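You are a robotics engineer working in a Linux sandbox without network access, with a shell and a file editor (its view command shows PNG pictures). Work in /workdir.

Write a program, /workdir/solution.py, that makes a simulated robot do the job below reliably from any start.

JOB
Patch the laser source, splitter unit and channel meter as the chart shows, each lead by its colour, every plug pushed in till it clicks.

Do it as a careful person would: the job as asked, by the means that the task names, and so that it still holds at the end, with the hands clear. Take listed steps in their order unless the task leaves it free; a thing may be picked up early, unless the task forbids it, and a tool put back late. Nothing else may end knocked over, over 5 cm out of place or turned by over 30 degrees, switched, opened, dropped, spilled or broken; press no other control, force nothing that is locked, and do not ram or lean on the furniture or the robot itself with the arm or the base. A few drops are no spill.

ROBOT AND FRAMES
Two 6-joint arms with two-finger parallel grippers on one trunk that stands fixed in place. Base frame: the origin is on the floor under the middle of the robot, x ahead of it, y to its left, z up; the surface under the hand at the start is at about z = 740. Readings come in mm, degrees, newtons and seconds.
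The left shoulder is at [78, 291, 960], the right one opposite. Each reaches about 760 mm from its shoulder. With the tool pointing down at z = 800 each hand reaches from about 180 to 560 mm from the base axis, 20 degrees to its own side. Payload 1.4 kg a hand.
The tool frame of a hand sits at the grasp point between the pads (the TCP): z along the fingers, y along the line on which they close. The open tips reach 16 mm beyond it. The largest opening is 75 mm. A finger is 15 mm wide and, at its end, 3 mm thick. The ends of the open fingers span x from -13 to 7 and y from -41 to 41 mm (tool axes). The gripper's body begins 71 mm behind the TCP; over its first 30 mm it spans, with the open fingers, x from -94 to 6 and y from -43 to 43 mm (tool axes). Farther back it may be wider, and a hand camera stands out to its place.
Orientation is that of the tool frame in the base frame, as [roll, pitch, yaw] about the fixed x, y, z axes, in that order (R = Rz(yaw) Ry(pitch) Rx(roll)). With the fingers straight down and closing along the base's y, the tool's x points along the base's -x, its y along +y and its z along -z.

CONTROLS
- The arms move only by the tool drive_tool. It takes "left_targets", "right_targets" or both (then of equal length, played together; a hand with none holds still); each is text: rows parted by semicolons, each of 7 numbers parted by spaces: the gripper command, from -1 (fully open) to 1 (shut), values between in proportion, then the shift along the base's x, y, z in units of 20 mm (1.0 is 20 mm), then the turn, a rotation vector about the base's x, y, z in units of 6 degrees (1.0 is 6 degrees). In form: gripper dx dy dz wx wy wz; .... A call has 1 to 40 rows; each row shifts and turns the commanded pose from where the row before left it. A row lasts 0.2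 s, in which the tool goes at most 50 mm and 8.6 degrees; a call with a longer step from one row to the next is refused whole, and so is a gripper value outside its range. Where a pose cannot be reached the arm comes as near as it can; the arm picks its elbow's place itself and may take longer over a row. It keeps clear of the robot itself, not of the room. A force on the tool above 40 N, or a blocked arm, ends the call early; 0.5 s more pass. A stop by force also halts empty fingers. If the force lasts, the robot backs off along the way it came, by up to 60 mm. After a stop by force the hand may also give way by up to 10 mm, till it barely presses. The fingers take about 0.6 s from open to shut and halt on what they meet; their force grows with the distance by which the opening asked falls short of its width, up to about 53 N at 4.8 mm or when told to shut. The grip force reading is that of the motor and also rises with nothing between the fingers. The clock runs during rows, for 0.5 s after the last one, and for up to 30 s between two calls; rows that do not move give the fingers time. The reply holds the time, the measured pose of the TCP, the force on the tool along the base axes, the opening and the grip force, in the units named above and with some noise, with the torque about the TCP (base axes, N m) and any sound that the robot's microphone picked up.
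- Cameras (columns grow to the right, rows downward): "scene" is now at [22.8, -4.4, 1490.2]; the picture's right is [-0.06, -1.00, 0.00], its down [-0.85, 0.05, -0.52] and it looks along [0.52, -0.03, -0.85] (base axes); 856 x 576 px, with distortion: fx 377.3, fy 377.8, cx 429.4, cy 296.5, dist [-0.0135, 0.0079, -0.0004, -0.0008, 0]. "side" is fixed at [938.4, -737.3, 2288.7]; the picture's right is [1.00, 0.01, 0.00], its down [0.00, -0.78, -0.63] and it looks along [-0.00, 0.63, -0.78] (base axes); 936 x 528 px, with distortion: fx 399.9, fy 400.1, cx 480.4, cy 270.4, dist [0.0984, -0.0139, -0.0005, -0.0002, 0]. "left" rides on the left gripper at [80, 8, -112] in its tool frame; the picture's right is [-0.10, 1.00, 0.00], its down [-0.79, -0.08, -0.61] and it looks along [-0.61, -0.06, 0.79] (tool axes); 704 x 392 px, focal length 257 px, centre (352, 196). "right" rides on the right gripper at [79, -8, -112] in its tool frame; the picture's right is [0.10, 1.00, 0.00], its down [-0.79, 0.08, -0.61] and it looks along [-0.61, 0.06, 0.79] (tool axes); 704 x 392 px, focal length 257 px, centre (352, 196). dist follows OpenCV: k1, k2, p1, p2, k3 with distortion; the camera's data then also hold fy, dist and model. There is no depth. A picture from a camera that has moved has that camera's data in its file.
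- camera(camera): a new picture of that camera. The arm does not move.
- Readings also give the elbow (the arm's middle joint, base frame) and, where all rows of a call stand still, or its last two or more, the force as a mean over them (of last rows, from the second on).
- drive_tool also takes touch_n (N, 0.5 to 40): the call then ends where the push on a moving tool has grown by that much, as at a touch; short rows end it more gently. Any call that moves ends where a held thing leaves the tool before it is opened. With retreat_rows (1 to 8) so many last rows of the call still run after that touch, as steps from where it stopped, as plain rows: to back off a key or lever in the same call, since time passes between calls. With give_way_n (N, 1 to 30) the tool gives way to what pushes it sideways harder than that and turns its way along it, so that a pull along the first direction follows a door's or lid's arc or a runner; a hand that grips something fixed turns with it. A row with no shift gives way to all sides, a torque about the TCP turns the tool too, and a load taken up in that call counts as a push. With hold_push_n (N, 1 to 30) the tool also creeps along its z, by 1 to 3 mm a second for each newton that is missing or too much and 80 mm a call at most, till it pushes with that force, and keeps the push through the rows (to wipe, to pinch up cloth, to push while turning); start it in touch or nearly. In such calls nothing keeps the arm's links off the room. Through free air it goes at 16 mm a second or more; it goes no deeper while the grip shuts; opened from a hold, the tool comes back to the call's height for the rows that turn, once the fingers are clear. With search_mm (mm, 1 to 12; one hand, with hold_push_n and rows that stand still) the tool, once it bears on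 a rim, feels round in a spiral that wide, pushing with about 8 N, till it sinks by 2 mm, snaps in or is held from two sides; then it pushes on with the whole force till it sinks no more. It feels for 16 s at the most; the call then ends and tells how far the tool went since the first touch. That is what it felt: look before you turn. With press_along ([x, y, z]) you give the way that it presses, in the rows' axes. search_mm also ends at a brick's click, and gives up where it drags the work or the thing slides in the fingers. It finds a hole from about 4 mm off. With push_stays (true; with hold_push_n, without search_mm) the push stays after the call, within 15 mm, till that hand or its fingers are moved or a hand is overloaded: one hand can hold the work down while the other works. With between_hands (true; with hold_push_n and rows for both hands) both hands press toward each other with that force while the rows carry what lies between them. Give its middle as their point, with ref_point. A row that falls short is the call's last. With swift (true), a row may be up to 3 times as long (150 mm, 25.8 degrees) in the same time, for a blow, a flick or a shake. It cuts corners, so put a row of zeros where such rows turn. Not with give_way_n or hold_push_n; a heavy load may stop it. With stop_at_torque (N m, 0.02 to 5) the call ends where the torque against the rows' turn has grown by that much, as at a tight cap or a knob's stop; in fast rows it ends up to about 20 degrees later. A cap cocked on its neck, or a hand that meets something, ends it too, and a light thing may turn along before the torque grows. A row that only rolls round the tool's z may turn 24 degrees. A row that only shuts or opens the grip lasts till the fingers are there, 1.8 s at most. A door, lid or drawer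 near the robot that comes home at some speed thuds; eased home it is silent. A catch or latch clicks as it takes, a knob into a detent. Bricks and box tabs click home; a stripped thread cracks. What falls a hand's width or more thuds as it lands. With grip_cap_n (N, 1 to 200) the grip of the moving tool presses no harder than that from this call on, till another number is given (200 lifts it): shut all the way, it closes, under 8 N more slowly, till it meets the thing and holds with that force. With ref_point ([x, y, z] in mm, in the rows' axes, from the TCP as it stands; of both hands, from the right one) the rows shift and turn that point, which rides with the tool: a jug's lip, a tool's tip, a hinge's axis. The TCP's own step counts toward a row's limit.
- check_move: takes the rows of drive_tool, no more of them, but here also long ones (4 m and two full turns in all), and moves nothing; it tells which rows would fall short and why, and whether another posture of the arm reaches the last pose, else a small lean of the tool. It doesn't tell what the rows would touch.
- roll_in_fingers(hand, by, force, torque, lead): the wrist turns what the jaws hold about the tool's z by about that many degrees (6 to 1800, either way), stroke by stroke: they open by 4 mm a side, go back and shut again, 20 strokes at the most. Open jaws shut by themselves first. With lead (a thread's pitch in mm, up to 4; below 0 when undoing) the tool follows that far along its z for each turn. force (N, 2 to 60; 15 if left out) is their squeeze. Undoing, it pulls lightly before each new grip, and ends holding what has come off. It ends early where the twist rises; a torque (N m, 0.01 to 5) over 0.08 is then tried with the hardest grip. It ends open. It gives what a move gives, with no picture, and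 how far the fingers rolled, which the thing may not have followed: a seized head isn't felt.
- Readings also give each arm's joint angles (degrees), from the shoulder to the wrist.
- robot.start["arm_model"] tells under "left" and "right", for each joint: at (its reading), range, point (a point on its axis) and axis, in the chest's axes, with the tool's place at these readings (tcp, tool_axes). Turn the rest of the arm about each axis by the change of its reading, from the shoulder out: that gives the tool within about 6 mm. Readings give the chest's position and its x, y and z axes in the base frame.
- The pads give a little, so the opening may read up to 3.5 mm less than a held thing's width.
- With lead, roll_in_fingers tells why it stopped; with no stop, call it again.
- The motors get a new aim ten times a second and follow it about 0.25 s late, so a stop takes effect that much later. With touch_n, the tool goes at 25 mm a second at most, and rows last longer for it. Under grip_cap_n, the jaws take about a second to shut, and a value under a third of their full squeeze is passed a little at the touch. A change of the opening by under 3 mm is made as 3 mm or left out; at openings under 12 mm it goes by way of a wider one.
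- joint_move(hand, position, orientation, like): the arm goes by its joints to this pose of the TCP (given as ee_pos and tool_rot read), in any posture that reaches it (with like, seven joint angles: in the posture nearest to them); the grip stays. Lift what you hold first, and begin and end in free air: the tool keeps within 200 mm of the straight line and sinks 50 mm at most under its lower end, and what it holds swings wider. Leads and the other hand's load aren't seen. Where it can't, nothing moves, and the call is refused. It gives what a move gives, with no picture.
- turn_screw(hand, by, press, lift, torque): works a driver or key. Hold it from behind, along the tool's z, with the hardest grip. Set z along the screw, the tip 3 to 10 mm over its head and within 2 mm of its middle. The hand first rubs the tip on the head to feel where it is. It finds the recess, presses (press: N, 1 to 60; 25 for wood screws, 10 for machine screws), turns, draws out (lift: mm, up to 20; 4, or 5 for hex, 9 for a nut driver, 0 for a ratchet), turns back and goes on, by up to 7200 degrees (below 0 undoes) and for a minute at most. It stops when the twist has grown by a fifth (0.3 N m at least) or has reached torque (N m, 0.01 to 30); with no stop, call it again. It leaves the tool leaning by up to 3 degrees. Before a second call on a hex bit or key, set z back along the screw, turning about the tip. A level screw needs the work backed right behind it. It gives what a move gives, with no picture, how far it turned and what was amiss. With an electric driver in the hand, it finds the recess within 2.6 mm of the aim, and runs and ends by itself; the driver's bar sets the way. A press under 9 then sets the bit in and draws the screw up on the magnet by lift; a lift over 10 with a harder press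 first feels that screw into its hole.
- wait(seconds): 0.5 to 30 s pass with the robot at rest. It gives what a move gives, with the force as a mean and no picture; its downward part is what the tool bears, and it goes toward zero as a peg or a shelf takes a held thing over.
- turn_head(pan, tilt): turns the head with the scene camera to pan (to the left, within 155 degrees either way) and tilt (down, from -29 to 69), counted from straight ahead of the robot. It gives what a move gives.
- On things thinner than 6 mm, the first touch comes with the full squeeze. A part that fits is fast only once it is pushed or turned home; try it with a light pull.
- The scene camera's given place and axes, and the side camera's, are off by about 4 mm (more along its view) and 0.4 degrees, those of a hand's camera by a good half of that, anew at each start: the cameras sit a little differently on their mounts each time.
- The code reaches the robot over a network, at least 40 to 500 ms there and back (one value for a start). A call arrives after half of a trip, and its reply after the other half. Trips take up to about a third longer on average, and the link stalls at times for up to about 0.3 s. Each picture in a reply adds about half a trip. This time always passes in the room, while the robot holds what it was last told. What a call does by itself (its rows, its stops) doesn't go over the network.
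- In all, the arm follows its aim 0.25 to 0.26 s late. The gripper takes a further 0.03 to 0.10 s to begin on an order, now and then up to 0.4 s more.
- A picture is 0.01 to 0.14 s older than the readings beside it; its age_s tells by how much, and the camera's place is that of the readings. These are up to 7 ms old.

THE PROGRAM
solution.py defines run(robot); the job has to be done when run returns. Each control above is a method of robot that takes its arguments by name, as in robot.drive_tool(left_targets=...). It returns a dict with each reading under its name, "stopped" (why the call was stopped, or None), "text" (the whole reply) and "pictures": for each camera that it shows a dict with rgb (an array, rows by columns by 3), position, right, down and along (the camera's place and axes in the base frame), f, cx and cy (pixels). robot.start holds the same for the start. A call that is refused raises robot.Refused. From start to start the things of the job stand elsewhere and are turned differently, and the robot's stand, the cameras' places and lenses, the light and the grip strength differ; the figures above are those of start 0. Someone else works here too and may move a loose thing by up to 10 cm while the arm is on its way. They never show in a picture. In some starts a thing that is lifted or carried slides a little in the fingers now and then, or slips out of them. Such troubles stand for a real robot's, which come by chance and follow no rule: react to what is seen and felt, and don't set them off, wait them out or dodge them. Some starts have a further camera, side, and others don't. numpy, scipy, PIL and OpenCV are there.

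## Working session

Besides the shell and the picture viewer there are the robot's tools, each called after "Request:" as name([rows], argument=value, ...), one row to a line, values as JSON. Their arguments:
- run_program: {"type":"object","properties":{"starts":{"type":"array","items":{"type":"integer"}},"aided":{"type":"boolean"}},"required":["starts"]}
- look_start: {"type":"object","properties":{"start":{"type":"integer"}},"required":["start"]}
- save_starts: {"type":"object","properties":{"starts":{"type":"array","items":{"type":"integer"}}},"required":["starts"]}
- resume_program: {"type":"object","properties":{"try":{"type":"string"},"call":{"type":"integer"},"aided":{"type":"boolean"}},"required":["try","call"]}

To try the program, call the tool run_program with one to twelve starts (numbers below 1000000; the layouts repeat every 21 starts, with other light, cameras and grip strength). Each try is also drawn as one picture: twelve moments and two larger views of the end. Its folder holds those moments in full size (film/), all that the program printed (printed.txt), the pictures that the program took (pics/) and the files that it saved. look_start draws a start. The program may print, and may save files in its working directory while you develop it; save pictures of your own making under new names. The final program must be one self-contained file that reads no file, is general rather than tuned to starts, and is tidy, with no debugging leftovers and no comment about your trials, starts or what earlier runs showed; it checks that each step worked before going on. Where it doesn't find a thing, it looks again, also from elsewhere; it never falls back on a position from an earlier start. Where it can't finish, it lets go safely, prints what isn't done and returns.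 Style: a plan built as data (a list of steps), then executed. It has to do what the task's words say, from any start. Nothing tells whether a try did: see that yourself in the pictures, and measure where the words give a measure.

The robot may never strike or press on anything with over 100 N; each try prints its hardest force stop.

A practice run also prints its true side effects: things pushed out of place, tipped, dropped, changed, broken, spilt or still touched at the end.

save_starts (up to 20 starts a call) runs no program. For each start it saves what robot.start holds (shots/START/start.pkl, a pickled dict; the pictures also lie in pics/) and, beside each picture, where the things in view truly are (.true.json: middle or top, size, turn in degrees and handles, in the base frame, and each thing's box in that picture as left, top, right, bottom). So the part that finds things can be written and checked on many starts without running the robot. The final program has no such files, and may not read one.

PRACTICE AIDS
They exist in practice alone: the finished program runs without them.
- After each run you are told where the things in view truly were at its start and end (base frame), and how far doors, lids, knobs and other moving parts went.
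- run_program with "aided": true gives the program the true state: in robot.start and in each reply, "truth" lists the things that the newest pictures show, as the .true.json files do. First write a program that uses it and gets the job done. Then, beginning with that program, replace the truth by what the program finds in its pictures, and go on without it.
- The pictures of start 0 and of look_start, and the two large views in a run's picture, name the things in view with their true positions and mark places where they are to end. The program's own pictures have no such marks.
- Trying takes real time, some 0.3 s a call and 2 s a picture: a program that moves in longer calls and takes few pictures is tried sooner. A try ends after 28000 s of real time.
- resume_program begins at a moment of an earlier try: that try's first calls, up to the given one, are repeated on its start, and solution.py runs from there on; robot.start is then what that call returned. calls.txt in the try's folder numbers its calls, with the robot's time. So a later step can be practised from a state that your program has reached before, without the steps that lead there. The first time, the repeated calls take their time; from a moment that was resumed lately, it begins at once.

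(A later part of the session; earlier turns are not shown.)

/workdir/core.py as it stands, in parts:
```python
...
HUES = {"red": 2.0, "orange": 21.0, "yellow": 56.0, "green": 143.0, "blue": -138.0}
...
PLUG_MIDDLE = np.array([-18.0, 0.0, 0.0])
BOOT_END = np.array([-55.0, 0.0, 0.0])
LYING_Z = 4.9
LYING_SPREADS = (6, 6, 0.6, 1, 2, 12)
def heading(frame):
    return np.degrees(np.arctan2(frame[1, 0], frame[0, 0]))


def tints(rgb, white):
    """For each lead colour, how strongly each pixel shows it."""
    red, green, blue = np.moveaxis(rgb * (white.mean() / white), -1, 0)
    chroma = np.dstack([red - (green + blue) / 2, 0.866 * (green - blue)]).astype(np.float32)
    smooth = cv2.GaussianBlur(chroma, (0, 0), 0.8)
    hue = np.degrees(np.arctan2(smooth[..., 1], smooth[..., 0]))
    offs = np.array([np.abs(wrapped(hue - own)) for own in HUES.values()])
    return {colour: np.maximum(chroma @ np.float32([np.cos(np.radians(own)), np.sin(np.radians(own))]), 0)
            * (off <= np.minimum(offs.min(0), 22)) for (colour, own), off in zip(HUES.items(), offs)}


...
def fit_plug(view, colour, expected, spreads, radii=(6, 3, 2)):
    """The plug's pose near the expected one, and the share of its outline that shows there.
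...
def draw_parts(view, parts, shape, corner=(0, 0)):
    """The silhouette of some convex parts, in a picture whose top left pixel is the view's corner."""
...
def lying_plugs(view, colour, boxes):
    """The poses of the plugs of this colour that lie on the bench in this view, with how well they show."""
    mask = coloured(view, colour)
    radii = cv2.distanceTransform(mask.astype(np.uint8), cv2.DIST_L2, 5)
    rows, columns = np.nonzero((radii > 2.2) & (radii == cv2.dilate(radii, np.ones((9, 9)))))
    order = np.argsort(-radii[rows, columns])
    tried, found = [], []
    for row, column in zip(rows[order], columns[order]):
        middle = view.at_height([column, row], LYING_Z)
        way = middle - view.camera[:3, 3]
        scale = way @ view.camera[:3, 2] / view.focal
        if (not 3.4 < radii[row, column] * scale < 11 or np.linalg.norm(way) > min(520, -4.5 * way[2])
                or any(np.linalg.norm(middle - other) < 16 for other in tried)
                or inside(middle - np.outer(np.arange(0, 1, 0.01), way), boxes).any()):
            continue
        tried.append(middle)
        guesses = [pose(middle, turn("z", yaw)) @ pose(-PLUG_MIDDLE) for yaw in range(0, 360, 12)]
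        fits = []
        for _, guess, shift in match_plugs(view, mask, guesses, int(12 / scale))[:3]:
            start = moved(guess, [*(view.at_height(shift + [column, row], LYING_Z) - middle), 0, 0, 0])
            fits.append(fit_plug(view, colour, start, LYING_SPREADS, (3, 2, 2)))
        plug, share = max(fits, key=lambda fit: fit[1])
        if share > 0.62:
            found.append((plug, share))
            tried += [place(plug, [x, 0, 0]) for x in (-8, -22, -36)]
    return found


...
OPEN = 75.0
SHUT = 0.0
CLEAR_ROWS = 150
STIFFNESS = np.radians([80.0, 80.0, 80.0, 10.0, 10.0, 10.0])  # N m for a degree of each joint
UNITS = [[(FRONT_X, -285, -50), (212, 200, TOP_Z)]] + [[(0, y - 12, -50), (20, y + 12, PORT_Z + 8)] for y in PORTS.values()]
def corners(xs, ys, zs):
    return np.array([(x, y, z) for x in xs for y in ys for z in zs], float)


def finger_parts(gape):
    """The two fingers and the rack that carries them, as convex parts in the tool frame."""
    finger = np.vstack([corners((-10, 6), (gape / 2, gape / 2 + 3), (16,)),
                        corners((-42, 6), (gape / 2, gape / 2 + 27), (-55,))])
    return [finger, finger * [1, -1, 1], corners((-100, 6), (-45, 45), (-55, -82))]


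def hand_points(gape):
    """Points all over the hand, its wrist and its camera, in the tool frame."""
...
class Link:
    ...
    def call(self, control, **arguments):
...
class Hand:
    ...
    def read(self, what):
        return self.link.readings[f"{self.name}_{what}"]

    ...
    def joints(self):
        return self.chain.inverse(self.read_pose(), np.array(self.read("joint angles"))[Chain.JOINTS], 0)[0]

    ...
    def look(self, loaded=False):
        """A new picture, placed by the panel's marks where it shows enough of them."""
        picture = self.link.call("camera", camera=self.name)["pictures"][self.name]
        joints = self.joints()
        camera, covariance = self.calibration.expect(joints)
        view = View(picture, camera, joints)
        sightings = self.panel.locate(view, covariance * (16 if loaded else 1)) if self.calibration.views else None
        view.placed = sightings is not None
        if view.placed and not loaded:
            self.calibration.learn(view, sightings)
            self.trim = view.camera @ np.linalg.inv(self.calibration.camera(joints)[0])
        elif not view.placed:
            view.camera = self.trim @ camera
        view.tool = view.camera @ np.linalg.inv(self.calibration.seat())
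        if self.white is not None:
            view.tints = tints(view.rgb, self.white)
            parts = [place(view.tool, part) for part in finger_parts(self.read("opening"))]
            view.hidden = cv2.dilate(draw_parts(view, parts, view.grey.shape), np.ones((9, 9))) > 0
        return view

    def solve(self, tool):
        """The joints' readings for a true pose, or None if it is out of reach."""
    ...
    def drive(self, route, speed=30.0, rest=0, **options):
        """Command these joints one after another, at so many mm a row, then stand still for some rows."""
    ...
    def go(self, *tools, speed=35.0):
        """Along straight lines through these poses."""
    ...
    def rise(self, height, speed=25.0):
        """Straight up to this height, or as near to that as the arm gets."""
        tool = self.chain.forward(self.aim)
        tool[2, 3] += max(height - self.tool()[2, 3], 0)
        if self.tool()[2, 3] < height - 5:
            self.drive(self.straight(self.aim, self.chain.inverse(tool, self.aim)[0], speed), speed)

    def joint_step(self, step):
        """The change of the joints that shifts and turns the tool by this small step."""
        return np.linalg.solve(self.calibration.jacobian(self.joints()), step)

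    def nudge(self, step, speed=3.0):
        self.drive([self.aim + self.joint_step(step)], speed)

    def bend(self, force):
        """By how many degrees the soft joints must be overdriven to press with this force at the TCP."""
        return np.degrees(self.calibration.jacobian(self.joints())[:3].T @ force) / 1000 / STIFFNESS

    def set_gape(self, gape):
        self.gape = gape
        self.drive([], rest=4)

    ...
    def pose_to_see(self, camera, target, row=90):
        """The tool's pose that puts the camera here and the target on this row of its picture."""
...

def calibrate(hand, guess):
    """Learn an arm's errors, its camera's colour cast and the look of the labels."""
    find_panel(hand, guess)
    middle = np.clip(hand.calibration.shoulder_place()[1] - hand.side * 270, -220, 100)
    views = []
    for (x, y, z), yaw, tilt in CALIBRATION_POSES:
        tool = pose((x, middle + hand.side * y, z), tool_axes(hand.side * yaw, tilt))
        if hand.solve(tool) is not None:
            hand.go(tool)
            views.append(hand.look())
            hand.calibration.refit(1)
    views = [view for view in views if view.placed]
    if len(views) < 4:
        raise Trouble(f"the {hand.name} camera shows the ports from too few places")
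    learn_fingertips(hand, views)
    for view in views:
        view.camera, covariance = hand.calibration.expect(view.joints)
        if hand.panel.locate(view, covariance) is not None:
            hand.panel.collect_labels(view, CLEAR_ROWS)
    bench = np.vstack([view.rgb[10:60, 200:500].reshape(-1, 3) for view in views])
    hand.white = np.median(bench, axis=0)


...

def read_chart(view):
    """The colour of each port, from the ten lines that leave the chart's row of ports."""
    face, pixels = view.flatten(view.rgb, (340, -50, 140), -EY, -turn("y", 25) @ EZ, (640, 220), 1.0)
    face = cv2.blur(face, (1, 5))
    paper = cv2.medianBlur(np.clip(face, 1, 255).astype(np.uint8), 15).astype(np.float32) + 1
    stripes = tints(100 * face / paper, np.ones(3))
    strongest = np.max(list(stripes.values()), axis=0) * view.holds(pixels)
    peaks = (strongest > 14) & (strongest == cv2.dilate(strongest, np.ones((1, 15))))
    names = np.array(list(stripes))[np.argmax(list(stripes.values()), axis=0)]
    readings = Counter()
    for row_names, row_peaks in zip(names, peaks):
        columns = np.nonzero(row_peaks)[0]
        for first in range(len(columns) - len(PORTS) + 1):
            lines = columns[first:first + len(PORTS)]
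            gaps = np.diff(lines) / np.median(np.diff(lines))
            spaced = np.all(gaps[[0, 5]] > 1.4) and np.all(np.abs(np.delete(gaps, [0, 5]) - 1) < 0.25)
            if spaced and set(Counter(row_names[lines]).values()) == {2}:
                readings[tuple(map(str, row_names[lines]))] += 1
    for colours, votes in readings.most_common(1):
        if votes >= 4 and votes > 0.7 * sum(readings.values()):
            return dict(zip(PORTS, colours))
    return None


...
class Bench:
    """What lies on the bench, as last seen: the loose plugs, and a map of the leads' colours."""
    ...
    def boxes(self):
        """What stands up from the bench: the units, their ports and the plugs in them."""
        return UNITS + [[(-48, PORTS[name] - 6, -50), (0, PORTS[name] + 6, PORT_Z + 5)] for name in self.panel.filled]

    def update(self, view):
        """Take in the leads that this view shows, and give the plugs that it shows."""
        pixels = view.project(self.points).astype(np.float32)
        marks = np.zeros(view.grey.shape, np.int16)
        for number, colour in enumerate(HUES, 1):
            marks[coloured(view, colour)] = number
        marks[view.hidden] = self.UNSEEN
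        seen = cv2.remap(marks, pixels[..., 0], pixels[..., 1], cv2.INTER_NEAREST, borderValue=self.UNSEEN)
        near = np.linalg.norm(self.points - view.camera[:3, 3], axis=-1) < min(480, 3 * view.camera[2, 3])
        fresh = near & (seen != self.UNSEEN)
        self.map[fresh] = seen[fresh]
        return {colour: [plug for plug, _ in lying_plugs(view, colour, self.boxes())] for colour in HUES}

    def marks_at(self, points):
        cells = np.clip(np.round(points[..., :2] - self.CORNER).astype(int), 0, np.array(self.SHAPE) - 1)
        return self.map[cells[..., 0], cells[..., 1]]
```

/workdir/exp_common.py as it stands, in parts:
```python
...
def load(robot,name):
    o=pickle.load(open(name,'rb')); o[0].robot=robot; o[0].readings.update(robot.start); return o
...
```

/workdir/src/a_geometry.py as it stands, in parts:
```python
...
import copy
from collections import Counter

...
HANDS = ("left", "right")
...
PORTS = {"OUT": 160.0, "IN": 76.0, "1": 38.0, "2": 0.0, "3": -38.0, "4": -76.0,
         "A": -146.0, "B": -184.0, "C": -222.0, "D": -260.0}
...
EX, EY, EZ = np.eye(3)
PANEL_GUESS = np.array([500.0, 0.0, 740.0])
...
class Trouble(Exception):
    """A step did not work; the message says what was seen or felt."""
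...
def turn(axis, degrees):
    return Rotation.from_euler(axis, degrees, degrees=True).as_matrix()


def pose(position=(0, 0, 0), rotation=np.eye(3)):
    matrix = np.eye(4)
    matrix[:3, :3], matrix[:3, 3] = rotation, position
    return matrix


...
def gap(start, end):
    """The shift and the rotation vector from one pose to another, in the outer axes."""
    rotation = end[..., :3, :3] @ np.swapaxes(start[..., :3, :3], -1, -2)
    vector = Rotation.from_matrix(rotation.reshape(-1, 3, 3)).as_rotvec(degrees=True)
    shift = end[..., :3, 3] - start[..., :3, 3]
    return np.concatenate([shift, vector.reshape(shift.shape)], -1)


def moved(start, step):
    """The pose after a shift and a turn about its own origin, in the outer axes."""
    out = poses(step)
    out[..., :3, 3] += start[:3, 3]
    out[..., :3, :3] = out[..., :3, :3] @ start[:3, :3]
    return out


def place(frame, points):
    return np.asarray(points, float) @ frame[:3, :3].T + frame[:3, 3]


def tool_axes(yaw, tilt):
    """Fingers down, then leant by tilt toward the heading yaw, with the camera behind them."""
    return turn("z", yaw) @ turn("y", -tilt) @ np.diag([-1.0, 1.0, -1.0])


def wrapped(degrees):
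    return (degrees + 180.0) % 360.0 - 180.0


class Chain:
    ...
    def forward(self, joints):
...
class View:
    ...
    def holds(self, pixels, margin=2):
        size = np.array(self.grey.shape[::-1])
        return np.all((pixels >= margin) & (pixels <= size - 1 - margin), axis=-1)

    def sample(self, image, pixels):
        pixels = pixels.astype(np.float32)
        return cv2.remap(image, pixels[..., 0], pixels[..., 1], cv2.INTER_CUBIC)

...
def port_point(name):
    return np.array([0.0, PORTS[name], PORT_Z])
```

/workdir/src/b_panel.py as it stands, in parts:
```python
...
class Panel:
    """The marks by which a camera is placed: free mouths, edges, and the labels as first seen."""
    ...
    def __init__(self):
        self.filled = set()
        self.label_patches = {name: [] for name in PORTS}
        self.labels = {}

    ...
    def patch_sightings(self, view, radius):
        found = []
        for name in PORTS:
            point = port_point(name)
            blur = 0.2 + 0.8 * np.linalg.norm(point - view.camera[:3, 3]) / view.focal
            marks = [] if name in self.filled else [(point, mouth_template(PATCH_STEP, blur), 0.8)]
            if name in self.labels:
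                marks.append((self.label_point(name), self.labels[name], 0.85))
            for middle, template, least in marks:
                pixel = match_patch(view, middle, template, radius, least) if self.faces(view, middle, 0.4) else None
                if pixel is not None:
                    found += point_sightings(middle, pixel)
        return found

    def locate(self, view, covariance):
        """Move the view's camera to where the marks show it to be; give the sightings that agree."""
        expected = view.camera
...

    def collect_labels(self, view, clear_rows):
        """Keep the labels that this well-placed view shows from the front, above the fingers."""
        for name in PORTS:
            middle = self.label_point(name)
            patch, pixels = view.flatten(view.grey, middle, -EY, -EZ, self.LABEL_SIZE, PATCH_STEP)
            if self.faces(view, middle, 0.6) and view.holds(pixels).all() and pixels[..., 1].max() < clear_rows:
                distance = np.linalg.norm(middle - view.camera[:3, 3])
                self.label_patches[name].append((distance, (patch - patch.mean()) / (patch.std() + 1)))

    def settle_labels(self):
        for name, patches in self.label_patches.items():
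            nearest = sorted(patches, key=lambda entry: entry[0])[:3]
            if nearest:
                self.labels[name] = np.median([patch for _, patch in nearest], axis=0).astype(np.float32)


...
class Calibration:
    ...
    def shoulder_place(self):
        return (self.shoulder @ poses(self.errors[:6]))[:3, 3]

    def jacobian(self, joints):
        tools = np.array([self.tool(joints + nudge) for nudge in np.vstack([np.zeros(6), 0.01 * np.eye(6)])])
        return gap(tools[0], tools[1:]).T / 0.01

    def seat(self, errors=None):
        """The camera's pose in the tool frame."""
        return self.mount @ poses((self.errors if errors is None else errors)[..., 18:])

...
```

```bash
cd /workdir && python3 - <<'EOF'
import re
def sub(fn,a,b):
    s=open(fn).read(); assert s.count(a)==1,(fn,a,s.count(a)); open(fn,'w').write(s.replace(a,b))
sub('src/b_panel.py','''    def collect_labels(self, view, clear_rows):
        """Keep the labels that this well-placed view shows from the front, above the fingers."""''','''    def collect_labels(self, view):
        """Keep the labels that this well-placed view shows from the front, clear of the fingers."""''')
sub('src/b_panel.py','''view.holds(pixels).all() and pixels[..., 1].max() < clear_rows:''','''view.shows(pixels).all():''')
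sub('src/a_geometry.py','''    def sample(self, image, pixels):''','''    def shows(self, pixels):
        """Which of these pixels lie in the picture and are not hidden by the hand itself."""
        held = self.holds(pixels)
        columns, rows = np.moveaxis(np.round(pixels).astype(int) * held[..., None], -1, 0)
        return held & ~self.hidden[rows, columns]

    def sample(self, image, pixels):''')
sub('src/a_geometry.py','from collections import Counter','from collections import Counter, namedtuple\nfrom itertools import product')
sub('src/c_hand.py','''            view.tints = tints(view.rgb, self.white)
            parts = [place(view.tool, part) for part in finger_parts(self.read("opening"))]
            view.hidden = cv2.dilate(draw_parts(view, parts, view.grey.shape), np.ones((9, 9))) > 0
''','''            view.tints = tints(view.rgb, self.white)
        parts = [place(view.tool, part) for part in finger_parts(self.read("opening"))]
        view.hidden = cv2.dilate(draw_parts(view, parts, view.grey.shape), np.ones((9, 9))) > 0
''')
sub('src/c_hand.py','CLEAR_ROWS = 150\n','')
sub('src/c_hand.py','''    def bend(self, force):''','''    def settle(self, tool, tolerance=1.0):
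        """Work off what the joints' friction leaves between the tool and this pose."""
        for _ in range(4):
            step = gap(self.tool(), tool)
            if np.abs(step).max() < tolerance:
                break
            self.nudge(0.7 * step, speed=6.0)

    def lag(self):
        """How far the tool stands above the place that it was told."""
        return np.diff(self.chain.forward(np.array([self.aim, self.joints()]))[:, 2, 3])[0]

    def touch_down(self, distance):
        """Sink till something under the hand bears it lightly, which should be after this distance."""
        free = self.lag()
        for step in (distance + 3, 3, 3, 3, 3):
            self.nudge([0, 0, -step, 0, 0, 0], speed=4.0)
            if self.lag() > free + 3:
                return
        raise Trouble(f"the {self.name} hand does not feel the bench")

    def bend(self, force):''')
sub('src/d_bench.py','collect_labels(view, CLEAR_ROWS)','collect_labels(view)')
sub('src/d_bench.py','''    bench = np.vstack([view.rgb[10''','''    hand.panel.settle_labels()
    bench = np.vstack([view.rgb[10''')
sub('src/d_bench.py','''        """Take in the leads that this view shows, and give the plugs that it shows."""''','''        """Take in the leads and the loose plugs that this view shows, and give those plugs."""''')
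sub('src/d_bench.py','''        return {colour: [plug for plug, _ in lying_plugs(view, colour, self.boxes())] for colour in HUES}
''','''        found = {colour: lying_plugs(view, colour, self.boxes()) for colour in HUES}
        for colour, plugs in found.items():
            for plug in plugs:
                self.forget(colour, plug)
            self.loose[colour] = (plugs + self.loose[colour])[:self.count_loose(colour)]
        return found

    def count_loose(self, colour):
        return 2 - list(self.panel.filled.values()).count(colour)

    def forget(self, colour, plug):
        self.loose[colour] = [other for other in self.loose[colour] if apart(other, plug) > 30]
''')
sub('src/b_panel.py','self.filled = set()','self.filled = {}')
sub('src/bb_plug.py','''lie on the bench in this view, with how well they show."""''','''lie on the bench in this view, the clearest first."""''')
sub('src/bb_plug.py','''    return found


def inside''','''    return [plug for plug, _ in sorted(found, key=lambda fit: -fit[1])]


def inside''')
sub('src/bb_plug.py','''def tints(rgb, white):''','''def apart(plug, other):
    return np.linalg.norm(place(plug, PLUG_MIDDLE) - place(other, PLUG_MIDDLE))


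def tints(rgb, white):''')
EOF
cat > src/e_grip.py <<'EOF'


# ---------------------------------------------------------------- ways to take a plug

# The hand's tilt along the plug, its turn off the plug's heading (the pads turn the plug as they shut),
# its lean to the side, and the place along the plug.
Grip = namedtuple("Grip", "tilt skew lean along")
BODY = -22.5
PLUGGING_GRIPS = [Grip(*choice, BODY) for choice in product((35, 30, 40, 25), (0, -12, 12, -24, 24), (0, -10, 10, -20, 20))]
MOVING_GRIPS = [Grip(*choice) for choice in product((15, 0), (0, -20, 20, 180, 160, -160), (0, -12, 12, -24, 24), (BODY, -42))]
HOVER = 80.0
TRAVEL_Z = 130.0
CARRY_Z = 100.0
LEAD_LENGTH = 400.0


def grip_gape(grip):
    return 20 + 18 * abs(np.sin(np.radians(grip.skew)))


def grip_frame(plug, grip):
    """The frame on the plug's axis, midway between the pads."""
    middle = place(plug, [grip.along, 0, 0]) * [1, 1, 0] + LYING_Z * EZ
    return pose(middle, turn("z", heading(plug) + grip.skew) @ turn("x", grip.lean))


def fingertip_height(tool, gape):
    return place(tool, np.vstack(finger_parts(gape)[:2]))[:, 2].min()


def grip_pose(plug, grip):
    """The tool's pose with the open fingers on the bench on both sides of the plug."""
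    frame, axes = grip_frame(plug, grip), tool_axes(0, grip.tilt)
    tool = frame @ pose(axes @ [2, 0, -8] * EX, axes)
    tool[:3, 3] -= frame[:3, 2] * fingertip_height(tool, grip_gape(grip)) / frame[2, 2]
    return tool


def raised(tool, height):
    return moved(tool, [0, 0, height, 0, 0, 0])


def held_pose(plug, tool, grip):
    """Where the plug will lie in the tool frame once the pads have turned it."""
    axes = tool_axes(0, grip.tilt).T @ turn("z", 180 * round(grip.skew / 180))
    middle = place(np.linalg.inv(tool) @ plug, [grip.along, 0, 0]) * [1, 0, 1]
    return pose(middle, axes) @ pose((-grip.along, 0, 0))


def plain_hold(tilt):
    """The plug in the tool frame after a square grip at this tilt."""
    plug, grip = pose(LYING_Z * EZ), Grip(tilt, 0, 0, BODY)
    return held_pose(plug, grip_pose(plug, grip), grip)


def at_port(port, held, x, height=0.0):
    """The tool's pose with the held plug in line with a port and its nose at x."""
    return pose(port_point(port) + [x, 0, height]) @ np.linalg.inv(held)


def reaches_port(hand, port, held):
    return all(hand.solve(at_port(port, held, *spot)) is not None for spot in ((16, 0), (-14, 0), (-14, 45)))


def reaches_down(hand, tool):
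    return all(hand.solve(raised(tool, height)) is not None for height in (-8, 50))


def grip_cost(bench, colour, plug, grip):
    """How awkward a grip is, mostly for other leads under the fingers; endless if the hand has no room."""
    gape = grip_gape(grip)
    if inside(place(grip_pose(plug, grip), HAND_POINTS[round(gape)]), bench.boxes(), 3).any():
        return np.inf
    under = corners(np.arange(-11, 12), np.arange(-gape / 2 - 4, gape / 2 + 4.1), (0,))
    marks = bench.marks_at(place(grip_frame(plug, grip), under))
    foreign = np.sum((marks > 0) & (marks != 1 + list(HUES).index(colour)))
    skew = abs(np.sin(np.radians(grip.skew)))
    return foreign / 10 + 5 * skew + abs(grip.lean) / 7 + abs(grip.tilt - 34) / 15 + (grip.along != BODY)


HAND_POINTS = {gape: hand_points(gape) for gape in {round(grip_gape(grip)) for grip in PLUGGING_GRIPS + MOVING_GRIPS}}
EOF
cat > src/f_work.py <<'EOF'


# ---------------------------------------------------------------- taking, laying down and plugging in

RIM_X = -1.6
SEATED_X = 8.75
HELD_SPREADS = (3, 0.5, 3, 1, 8, 1)


def find_near(bench, hand, colour, plug, reach):
    """Look, and give the plug's pose if it lies within reach of where it was."""
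    view = hand.look()
    found = sorted(bench.update(view)[colour], key=lambda other: apart(other, plug))
    if found and apart(found[0], plug) < reach:
        return found[0]
    fitted, share = fit_plug(view, colour, plug, LYING_SPREADS)
    if share > 0.5 and apart(fitted, plug) < reach:
        return fitted
    if not found or apart(found[0], plug) > 30:
        bench.forget(colour, plug)
    raise Trouble(f"the {colour} plug is not where it was")


def take(bench, hand, colour, plug, grip):
    """Pick the plug off the bench and give its pose in the tool frame."""
    hand.gape = grip_gape(grip)
    hand.go(raised(grip_pose(plug, grip), 25))
    for height in (25, 10, 10):
        plug = find_near(bench, hand, colour, plug, 12) if height > 10 else plug
        hand.settle(raised(grip_pose(plug, grip), 11), 1.2)
        hand.touch_down(11)
        view = hand.look()
        drop = pose(-fingertip_height(view.tool, hand.gape) * EZ)
        view.camera, view.tool, hand.trim = drop @ view.camera, drop @ view.tool, drop @ hand.trim
        plug, share = fit_plug(view, colour, plug, LYING_SPREADS)
        miss = grip_frame(plug, grip)[:3, :3].T @ gap(grip_pose(plug, grip), view.tool)[:3]
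        LOG('  touch', drop[2, 3], 'share', share, 'miss', miss, view.placed)
        if share < 0.4 or drop[2, 3] < -8:
            raise Trouble(f"the fingers did not come down beside the {colour} plug")
        if -3 < miss[0] < 2 and abs(miss[1]) < 4.5:
            break
        hand.nudge([0, 0, 15, 0, 0, 0], speed=8.0)
    else:
        raise Trouble(f"the fingers do not settle beside the {colour} plug")
    hand.set_gape(SHUT)
    least, most = (8.5, 11.8) if grip.along == BODY else (2.5, 7.5)
    LOG('  opening', hand.read("opening"))
    if not least < hand.read("opening") < most:
        hand.set_gape(grip_gape(grip))
        raise Trouble(f"the grip on the {colour} plug is {hand.read('opening'):.1f} mm wide")
    bench.forget(colour, plug)
    hand.rise(60, speed=12.0)
    return check_hold(hand, hand.look(), colour, held_pose(plug, view.tool, grip))


def slid(hand, held, distance):
    """The held plug moved along the camera's line of sight, which a picture tells only roughly."""
    sight = held[:3, 3] - hand.calibration.seat()[:3, 3]
    return pose(sight / (sight @ held[:3, 0]) * distance) @ held


def check_hold(hand, view, colour, held):
    """The plug's pose in the tool frame as this view shows it."""
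    plug, share = fit_plug(view, colour, view.tool @ held, HELD_SPREADS, (10, 6, 3, 2))
    seen = np.linalg.inv(view.tool) @ plug
    LOG('  hold', round(share, 2), gap(np.eye(4), np.linalg.inv(held) @ seen), hand.read("opening"))
    if hand.read("opening") < 2 or share < 0.3:
        raise Trouble(f"the {colour} plug has slipped in the fingers or out of them")
    return slid(hand, seen, (held[:3, 3] - seen[:3, 3]) @ seen[:3, 0])


def lay_down(hand, held, plug):
    tool = plug @ np.linalg.inv(held)
    hand.go(raised(tool, 55), speed=25.0)
    hand.go(raised(tool, 10), speed=20.0)
    hand.touch_down(10)
    hand.nudge([0, 0, 3, 0, 0, 0])
    hand.set_gape(22)
    hand.rise(70, speed=15.0)


def push(hand, base, force):
    """Press along the port from these joints with about this force."""
    route = [base + hand.bend(force * EX)]
    if force < 13:
        hand.drive(route, speed=5.0)
    else:
        ahead = hand.chain.jacobian(hand.joints())[:3] @ hand.joint_step([1, 0, 0, 0, 0, 0])
        hand.drive(route, speed=4.0, rest=3, hold_push_n=force, press_along=ahead.tolist(), push_stays=True)


def nose_seen(hand, port, held):
    """Where the nose of the held plug stands from the port's mouth, by a picture under load."""
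    view = hand.look(loaded=True)
    if not view.placed:
        raise Trouble(f"the marks round port {port} do not show")
    return (view.tool @ held)[:3, 3] - port_point(port)


def enter(hand, colour, port, held):
    """Bring the nose into the port's mouth; give the plug's pose in the tool frame and the unloaded joints."""
    for attempt in range(6):
        hand.settle(at_port(port, held, -11), 1.5)
        held = check_hold(hand, hand.look(), colour, held)
        for x in (-7, -5, -3, -1.5, 0):
            step = gap(hand.tool(), at_port(port, held, x))
            hand.nudge(step * [1, 0.5, 0.5, 0.5, 0.5, 0.5])
        base = hand.aim
        push(hand, base, 2.5)
        first = nose_seen(hand, port, held)
        push(hand, base, 5.5)
        second = nose_seen(hand, port, held)
        LOG('  enter', first, second)
        if second[0] > first[0] + 0.6 or second[0] > 6:
            return held
        held = slid(hand, held, np.clip(RIM_X - second[0], -5, 5))
        hand.drive([base], speed=8.0)
        hand.nudge([-9, 0, 0, 0, 0, 0], speed=5.0)
    raise Trouble(f"the {colour} plug does not find the mouth of port {port}")


def press_home(hand, colour, port, held):
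    """Push harder and harder till the latch clicks, then ease off."""
    clicks = hand.link.clicks
    base = hand.solve(at_port(port, held, SEATED_X))
    try:
        for force in (7, 9.5, 12, 14, 16, 18, 20, 23, 26):
            push(hand, base, force)
            LOG('  push', force, (hand.tool() @ held)[:3, 3] - port_point(port), hand.link.clicks - clicks)
            if hand.link.clicks > clicks:
                break
    except Trouble as trouble:
        LOG('  ', trouble)
    hand.drive([base], speed=12.0)
    return hand.link.clicks > clicks
EOF
cat > src/g_job.py <<'EOF'


# ---------------------------------------------------------------- the job

# Places of the TCP for a look at the bench (y toward the arm's own side), and the hand's yaw that way.
SURVEYS = [[((-90, 220, 170), 0), ((-230, 220, 170), 0)],
           [((-150, 20, 150), 0), ((-200, 330, 150), 40), ((-160, 120, 120), -45), ((-270, 60, 170), 0)]]
SPOTS = list(product((-130, -165, -200), range(-380, 301, 40), (-60, -30, 0, 30, 60)))
Choice = namedtuple("Choice", "cost hand grip")


class Job:
    """The steps of the job, and what they have found out so far."""

    def __init__(self, robot):
        self.link, self.panel = Link(robot), Panel()
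        self.bench = Bench(self.panel)
        self.hands = {name: Hand(self.link, name, self.panel) for name in HANDS}
        self.panel_guess = PANEL_GUESS
        self.chart = {}
        self.busy = None

    def use(self, hand):
        """Give this hand the bench to itself."""
        for other in self.hands.values():
            if other is not hand and self.busy in (None, other):
                other.park()
        self.busy = hand
        return hand

    def calibrate(self, name):
        hand = self.use(self.hands[name])
        calibrate(hand, self.panel_guess)
        self.panel_guess = hand.chain.points[0] - hand.calibration.shoulder_place()
        LOG('cal', name, self.panel_guess, len(hand.calibration.views), list(self.panel.labels))

    def read_chart(self):
        hand = self.busy
        for camera in ((-40, -40, 260), (-20, -100, 230), (-80, 20, 280), (-60, -160, 260)):
            tool = hand.pose_to_see(np.array(camera, float), (340, -50, 150), 105)
            if hand.solve(tool) is not None:
                hand.go(tool)
                self.chart = read_chart(hand.look())
                if self.chart:
                    return
        raise Trouble("the chart cannot be read")

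    def survey(self, colours):
        """Look over the bench, from more and more places, till the loose plugs of these colours are known."""
        for places in SURVEYS:
            for hand in sorted(self.hands.values(), key=lambda hand: hand is not self.busy):
                for (x, y, z), yaw in places:
                    if all(len(self.bench.loose[colour]) == self.bench.count_loose(colour) for colour in colours):
                        return
                    tool = pose((x, hand.side * y, z), tool_axes(hand.side * yaw, 0))
                    if hand.solve(tool) is not None:
                        self.use(hand).rise(TRAVEL_Z)
                        hand.gape = OPEN
                        hand.go(tool)
                        self.bench.update(hand.look())

    def choose(self, colour, plug, grips, port=None, shunned=()):
        """The least awkward way to take this plug; with a port, a way in which it can then go into that."""
        costs = [(grip_cost(self.bench, colour, plug, grip) + 4 * shunned.count(grip) + 0.3 * (hand is not self.busy),
                  hand, grip) for grip in grips for hand in self.hands.values()]
        fit = {}
        for cost, hand, grip in sorted(costs, key=lambda entry: entry[0]):
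            if port and (hand, grip.tilt) not in fit:
                fit[hand, grip.tilt] = reaches_port(hand, port, plain_hold(grip.tilt))
            if cost < np.inf and fit.get((hand, grip.tilt), True) and reaches_down(hand, grip_pose(plug, grip)):
                return Choice(cost, hand, grip)
        return Choice(np.inf, None, None)

    def plan_patches(self):
        """A step for each empty port. The plugs nearest to the ports go first, while there is room round them."""
        steps = []
        for colour in HUES:
            ports = [port for port in PORTS if self.chart[port] == colour and port not in self.panel.filled]
            plugs = (self.bench.loose[colour] + [None] * 2)[:len(ports)]

            def effort(pairs):
                return sum(min(self.choose(colour, plug, PLUGGING_GRIPS, port).cost, 6) + abs(plug[1, 3] - PORTS[port]) / 60
                           for port, plug in pairs if plug is not None)

            steps += min((list(zip(ports, order)) for order in (plugs, plugs[::-1])), key=effort)

        def distance(step):
            return np.inf if step[1] is None else np.hypot(step[1][0, 3], 2 * max(abs(step[1][1, 3] + 50) - 230, 0))

        return [("patch", *step) for step in sorted(steps, key=distance)]

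    def free_spot(self, hand, held, colour, port):
        """A bare place on the bench to lay the held plug, from which it can be taken to its port."""
        anchors = [port_point(name) + BOOT_END for name, other in self.panel.filled.items() if other == colour]
        ends = anchors + [place(plug, BOOT_END) for plug in self.bench.loose[colour]]
        patch = corners(np.arange(-60, 12, 2), np.arange(-24, 25, 2), (0,))
        here = hand.tool() @ held
        spots = []
        for x, y, yaw in SPOTS:
            plug = pose((x, y, LYING_Z), turn("z", yaw)) @ pose(-PLUG_MIDDLE)
            stretch = max([np.linalg.norm(place(plug, BOOT_END) - end) for end in ends], default=0)
            if not anchors or stretch < LEAD_LENGTH - 40:
                marks = self.bench.marks_at(place(plug, patch))
                clutter = np.sum((marks != Bench.BARE) & (marks != 1 + list(HUES).index(colour)))
                spots.append((clutter / 8 + apart(plug, here) / 100 + abs(wrapped(yaw - heading(here))) / 60
                              + max(stretch - LEAD_LENGTH + 40, 0) / 30, plug))
        takers = [other for other in self.hands.values() if reaches_port(other, port, plain_hold(30))]
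        for _, plug in sorted(spots, key=lambda spot: spot[0]):
            if reaches_down(hand, plug @ np.linalg.inv(held)) and any(
                    all(reaches_down(other, grip_pose(plug, Grip(30, skew, 0, BODY))) for skew in (-15, 15))
                    for other in takers):
                return plug
        raise Trouble(f"there is no free place for the {colour} plug")

    def fetch(self, colour, port, near, shunned):
        """Take a loose plug of this colour, and give the hand, the hold and whether it suits the port."""
        for _ in range(4):
            if not self.bench.loose[colour] or near is not None and min(apart(near, plug) for plug in self.bench.loose[colour]) > 200:
                self.survey([colour])
            if not self.bench.loose[colour]:
                raise Trouble(f"no loose {colour} plug shows")
            plug = min(self.bench.loose[colour], key=lambda plug: 0 if near is None else apart(plug, near))
            choice = self.decide(colour, plug, port, shunned)
            hand = self.use(choice.hand)
            hand.rise(TRAVEL_Z)
            hand.gape = 40
            above = next(tool for tool in (raised(grip_pose(plug, choice.grip), height) for height in (HOVER + 30, HOVER, 50))
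                         if hand.solve(tool) is not None)
            hand.go(above)
            near = seen = find_near(self.bench, hand, colour, plug, 150)
            again = self.decide(colour, seen, port, shunned)
            LOG(' fetch', colour, port, seen[:3, 3], round(heading(seen)), again.hand.name, again.grip, round(again.cost, 1))
            if again.hand is hand and apart(seen, plug) < 25 and np.linalg.norm(gap(above, grip_pose(seen, again.grip))[3:]) < 45:
                hand.go(raised(grip_pose(seen, again.grip), 50))
                shunned.append(again.grip)
                held = take(self.bench, hand, colour, seen, again.grip)
                shunned.pop()
                return hand, held, again.grip in PLUGGING_GRIPS and reaches_port(hand, port, held)
        raise Trouble(f"the {colour} plug does not lie still")

    def decide(self, colour, plug, port, shunned):
        direct = self.choose(colour, plug, PLUGGING_GRIPS, port, shunned)
        if direct.cost < 6:
            return direct
        indirect = self.choose(colour, plug, PLUGGING_GRIPS + MOVING_GRIPS, None, shunned)
        if indirect.hand is None:
            raise Trouble(f"no hand can take the {colour} plug where it lies")
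        return direct if direct.cost < indirect.cost + 3 else indirect

    def patch(self, port, near):
        """Put a plug of the chart's colour, the one that lay near here, into this port."""
        colour, shunned = self.chart[port], []
        for _ in range(6):
            try:
                hand, held, suits = self.fetch(colour, port, near, shunned)
                if not suits:
                    near = self.free_spot(hand, held, colour, port)
                    LOG('  move to', near[:3, 3], heading(near))
                    lay_down(hand, held, near)
                    self.bench.loose[colour].insert(0, near)
                    continue
                self.plug_in(hand, held, colour, port)
                return
            except Trouble as trouble:
                print(f"port {port}: {trouble}")
                LOG('TROUBLE', port, trouble)
                self.let_go()

    def plug_in(self, hand, held, colour, port):
        hand.rise(CARRY_Z)
        way = [at_port(port, held, *spot) for spot in ((-70, 50), (-14, 45), (-14, 0))]
        hand.go(*[tool for tool in way[:2] if hand.solve(tool) is not None], speed=25.0)
        held = check_hold(hand, hand.look(), colour, held)
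        hand.go(at_port(port, held, -14), speed=15.0)
        held = enter(hand, colour, port, held)
        clicked = press_home(hand, colour, port, held)
        LOG('  seated', clicked, nose_seen(hand, port, held))
        hand.set_gape(22)
        self.panel.filled[port] = colour
        hand.rise(CARRY_Z + 20, speed=12.0)
        self.bench.update(hand.look())

    def let_go(self):
        hand = self.busy
        hand.set_gape(22)
        hand.rise(CARRY_Z)

    def park(self):
        self.busy.rise(TRAVEL_Z)
        self.busy.gape = OPEN
        self.busy.park()

    def execute(self, plan):
        for name, *arguments in plan:
            getattr(self, name)(*arguments)


def run(robot):
    job = Job(robot)
    try:
        job.execute([("calibrate", "left"), ("read_chart",), ("calibrate", "right"), ("survey", HUES)])
        plan = job.plan_patches()
        LOG([(step[1], step[2][:2, 3].round().tolist()) for step in plan if step[2] is not None])
        job.execute(plan + [("park",)])
    finally:
        SAVE(job)
EOF
cat > build.sh <<'EOF'
cd /workdir; cat src/*.py > core.py
cat core.py devtail.txt > solution.py
EOF
cat > devtail.txt <<'EOF'


import sys as _sys; _sys.path.insert(0,'/workdir')
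import devlog as _d
LOG=_d.LOG
def SAVE(job): _d.SAVE(job)
_d.hook(globals())
EOF
cat > devlog.py <<'EOF'
import pickle,numpy as np,time,types
np.set_printoptions(precision=2,suppress=True,linewidth=200)
_f=None; N=dict(calls=0,pics=0,t=0)
def LOG(*a):
    global _f
    _f=_f or open('dev.txt','w')
    print(f"[{N['calls']:4d} p{N['pics']:3d} {N['t']:5.0f}]",*[round(float(x),2) if isinstance(x,(float,np.floating)) else x for x in a],file=_f,flush=True)
V=[]
def hook(g):
    Link,Hand=g['Link'],g['Hand']; call=Link.call; look=Hand.look
    def c(self,control,**a):
        N['calls']+=1; r=call(self,control,**a); N['t']=self.readings.get('time',0); N['pics']+=control=='camera'
        for l in r.get('text','').splitlines():
            if l.startswith('heard') and 'snap' not in l: LOG('   !',l)
        return r
    def l(self,loaded=False):
        v=look(self,loaded); t=self.link.readings.get('truth')
        V.append(dict(n=N['pics'],hand=self.name,camera=v.camera.copy(),tool=v.tool.copy(),placed=v.placed,white=self.white,opening=self.read('opening'),filled=dict(self.panel.filled),truth=t,joints=v.joints))
        return v
    Link.call=c; Hand.look=l
def SAVE(job):
    pickle.dump(V,open('views.pkl','wb')); LOG('filled',job.panel.filled,'cpu',time.process_time())
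EOF
sh build.sh && python3 -c "
import solution as s, numpy as np
print(np.linalg.inv(s.plain_hold(30)).round(2)); print({k:len(v) for k,v in s.HAND_POINTS.items()})
g=s.Grip(15,180,12,-42); p=s.pose((0,0,4.9)); t=s.grip_pose(p,g); print(t.round(2), (t@s.held_pose(p,t,g)).round(2))"
```

```text
[[ -0.87  -0.     0.5  -28.23]
 [  0.     1.     0.     0.  ]
 [ -0.5   -0.    -0.87  11.96]
 [  0.     0.     0.     1.  ]]
{24: 838, 26: 824, 27: 796, 20: 838}
[[  0.97  -0.    -0.26 -38.  ]
 [ -0.05  -0.98  -0.2    3.07]
 [ -0.25   0.21  -0.94  19.34]
 [  0.     0.     0.     1.  ]] [[ 1.    0.   -0.   -0.  ]
 [-0.    0.98  0.21 -0.  ]
 [ 0.   -0.21  0.98  4.9 ]
 [ 0.    0.    0.    1.  ]]
```

Request:
run_program(starts=[0])

```text
start 0: the program ran to its end; ended at 1282 s after 1175 calls; force stops 0; side effects: none; picture: runs/019_start0/film.png
truly, at the start (base frame, mm): red test lead middle [316.0, -101.0, 742.0]; red test plug middle [286.0, 126.0, 745.0], turned 7.0 degrees; red test plug middle [345.0, -327.0, 745.0], turned -173.0 degrees; yellow test lead middle [359.0, 3.0, 742.0]; yellow test plug middle [360.0, 231.0, 745.0], turned -1.0 degrees; yellow test plug middle [350.0, -225.0, 745.0], turned 179.0 degrees; blue test lead middle [351.0, 94.0, 743.0]; blue test plug middle [324.0, 320.0, 745.0], turned 7.0 degrees; blue test plug middle [381.0, -130.0, 745.0], turned -180.0 degrees; green test lead middle [462.0, 110.0, 742.0]; green test plug middle [499.0, 335.0, 745.0], turned -9.0 degrees; green test plug middle [425.0, -115.0, 745.0], turned 176.0 degrees; orange test lead middle [435.0, 103.0, 743.0]; orange test plug middle [386.0, 327.0, 745.0], turned 12.0 degrees; orange test plug middle [482.0, -121.0, 745.0],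 turned -170.0 degrees
truly, at the end (base frame, mm): red test lead middle [371.0, -85.0, 761.0]; red test plug middle [484.0, -1.0, 783.0], turned -89.0 degrees; red test plug middle [482.0, -109.0, 783.0], turned -90.0 degrees; yellow test lead middle [393.0, 134.0, 760.0]; yellow test plug middle [483.0, 235.0, 782.0], turned -90.0 degrees; yellow test plug middle [488.0, 151.0, 782.0], turned -89.0 degrees; blue test lead middle [388.0, 3.0, 757.0]; blue test plug middle [484.0, 113.0, 783.0], turned -89.0 degrees; blue test plug middle [482.0, -146.0, 782.0], turned -93.0 degrees; green test lead middle [422.0, -59.0, 758.0]; green test plug middle [469.0, 49.0, 747.0], turned -111.0 degrees; green test plug middle [483.0, -184.0, 782.0], turned -92.0 degrees; orange test lead middle [360.0, 31.0, 756.0]; orange test plug middle [302.0, 81.0, 746.0], turned -132.0 degrees; orange test plug middle [486.0, -71.0, 782.0], turned -90.0 degrees; splice deck middle [360.0, -690.0, 746.0], turned -93.0 degrees
port A: the orange plug is not where it was
port A: the marks round port A do not show
port A: the left arm stopped: left hand out of reach, approached as far as the arm can: row 7 (row 7: the arm would meet the robot's body; short by 5.0 mm and 0.0 degrees)
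port A: the orange plug is not where it was
port A: no hand can take the orange plug where it lies
port A: no hand can take the orange plug where it lies
port D: the green plug does not find the mouth of port D
port D: the green plug does not find the mouth of port D
port OUT: the yellow plug does not find the mouth of port OUT
port IN: the yellow plug is not where it was
port 3: the green plug does not find the mouth of port 3
port 3: the green plug is not where it was
port 3: the green plug is not where it was
port 3: the green plug is not where it was
port 3: the green plug is not where it was
port 2: the orange plug is not where it was
port 2: the orange plug is not where it was
port 2: the orange plug is not where it was
port 2: the orange plug is not where it was
port 2: the orange plug is not where it was
port 2: the orange plug is not where it was
port 1: the right arm stopped: stopped in row 1 (right hand): the arm was blocked; the commanded pose is now the measured one
port 1: no hand can take the blue plug where it lies
port 1: no hand can take the blue plug where it lies
port 1: no hand can take the blue plug where it lies
port 1: no hand can take the blue plug where it lies
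port 1: no hand can take the blue plug where it lies
```

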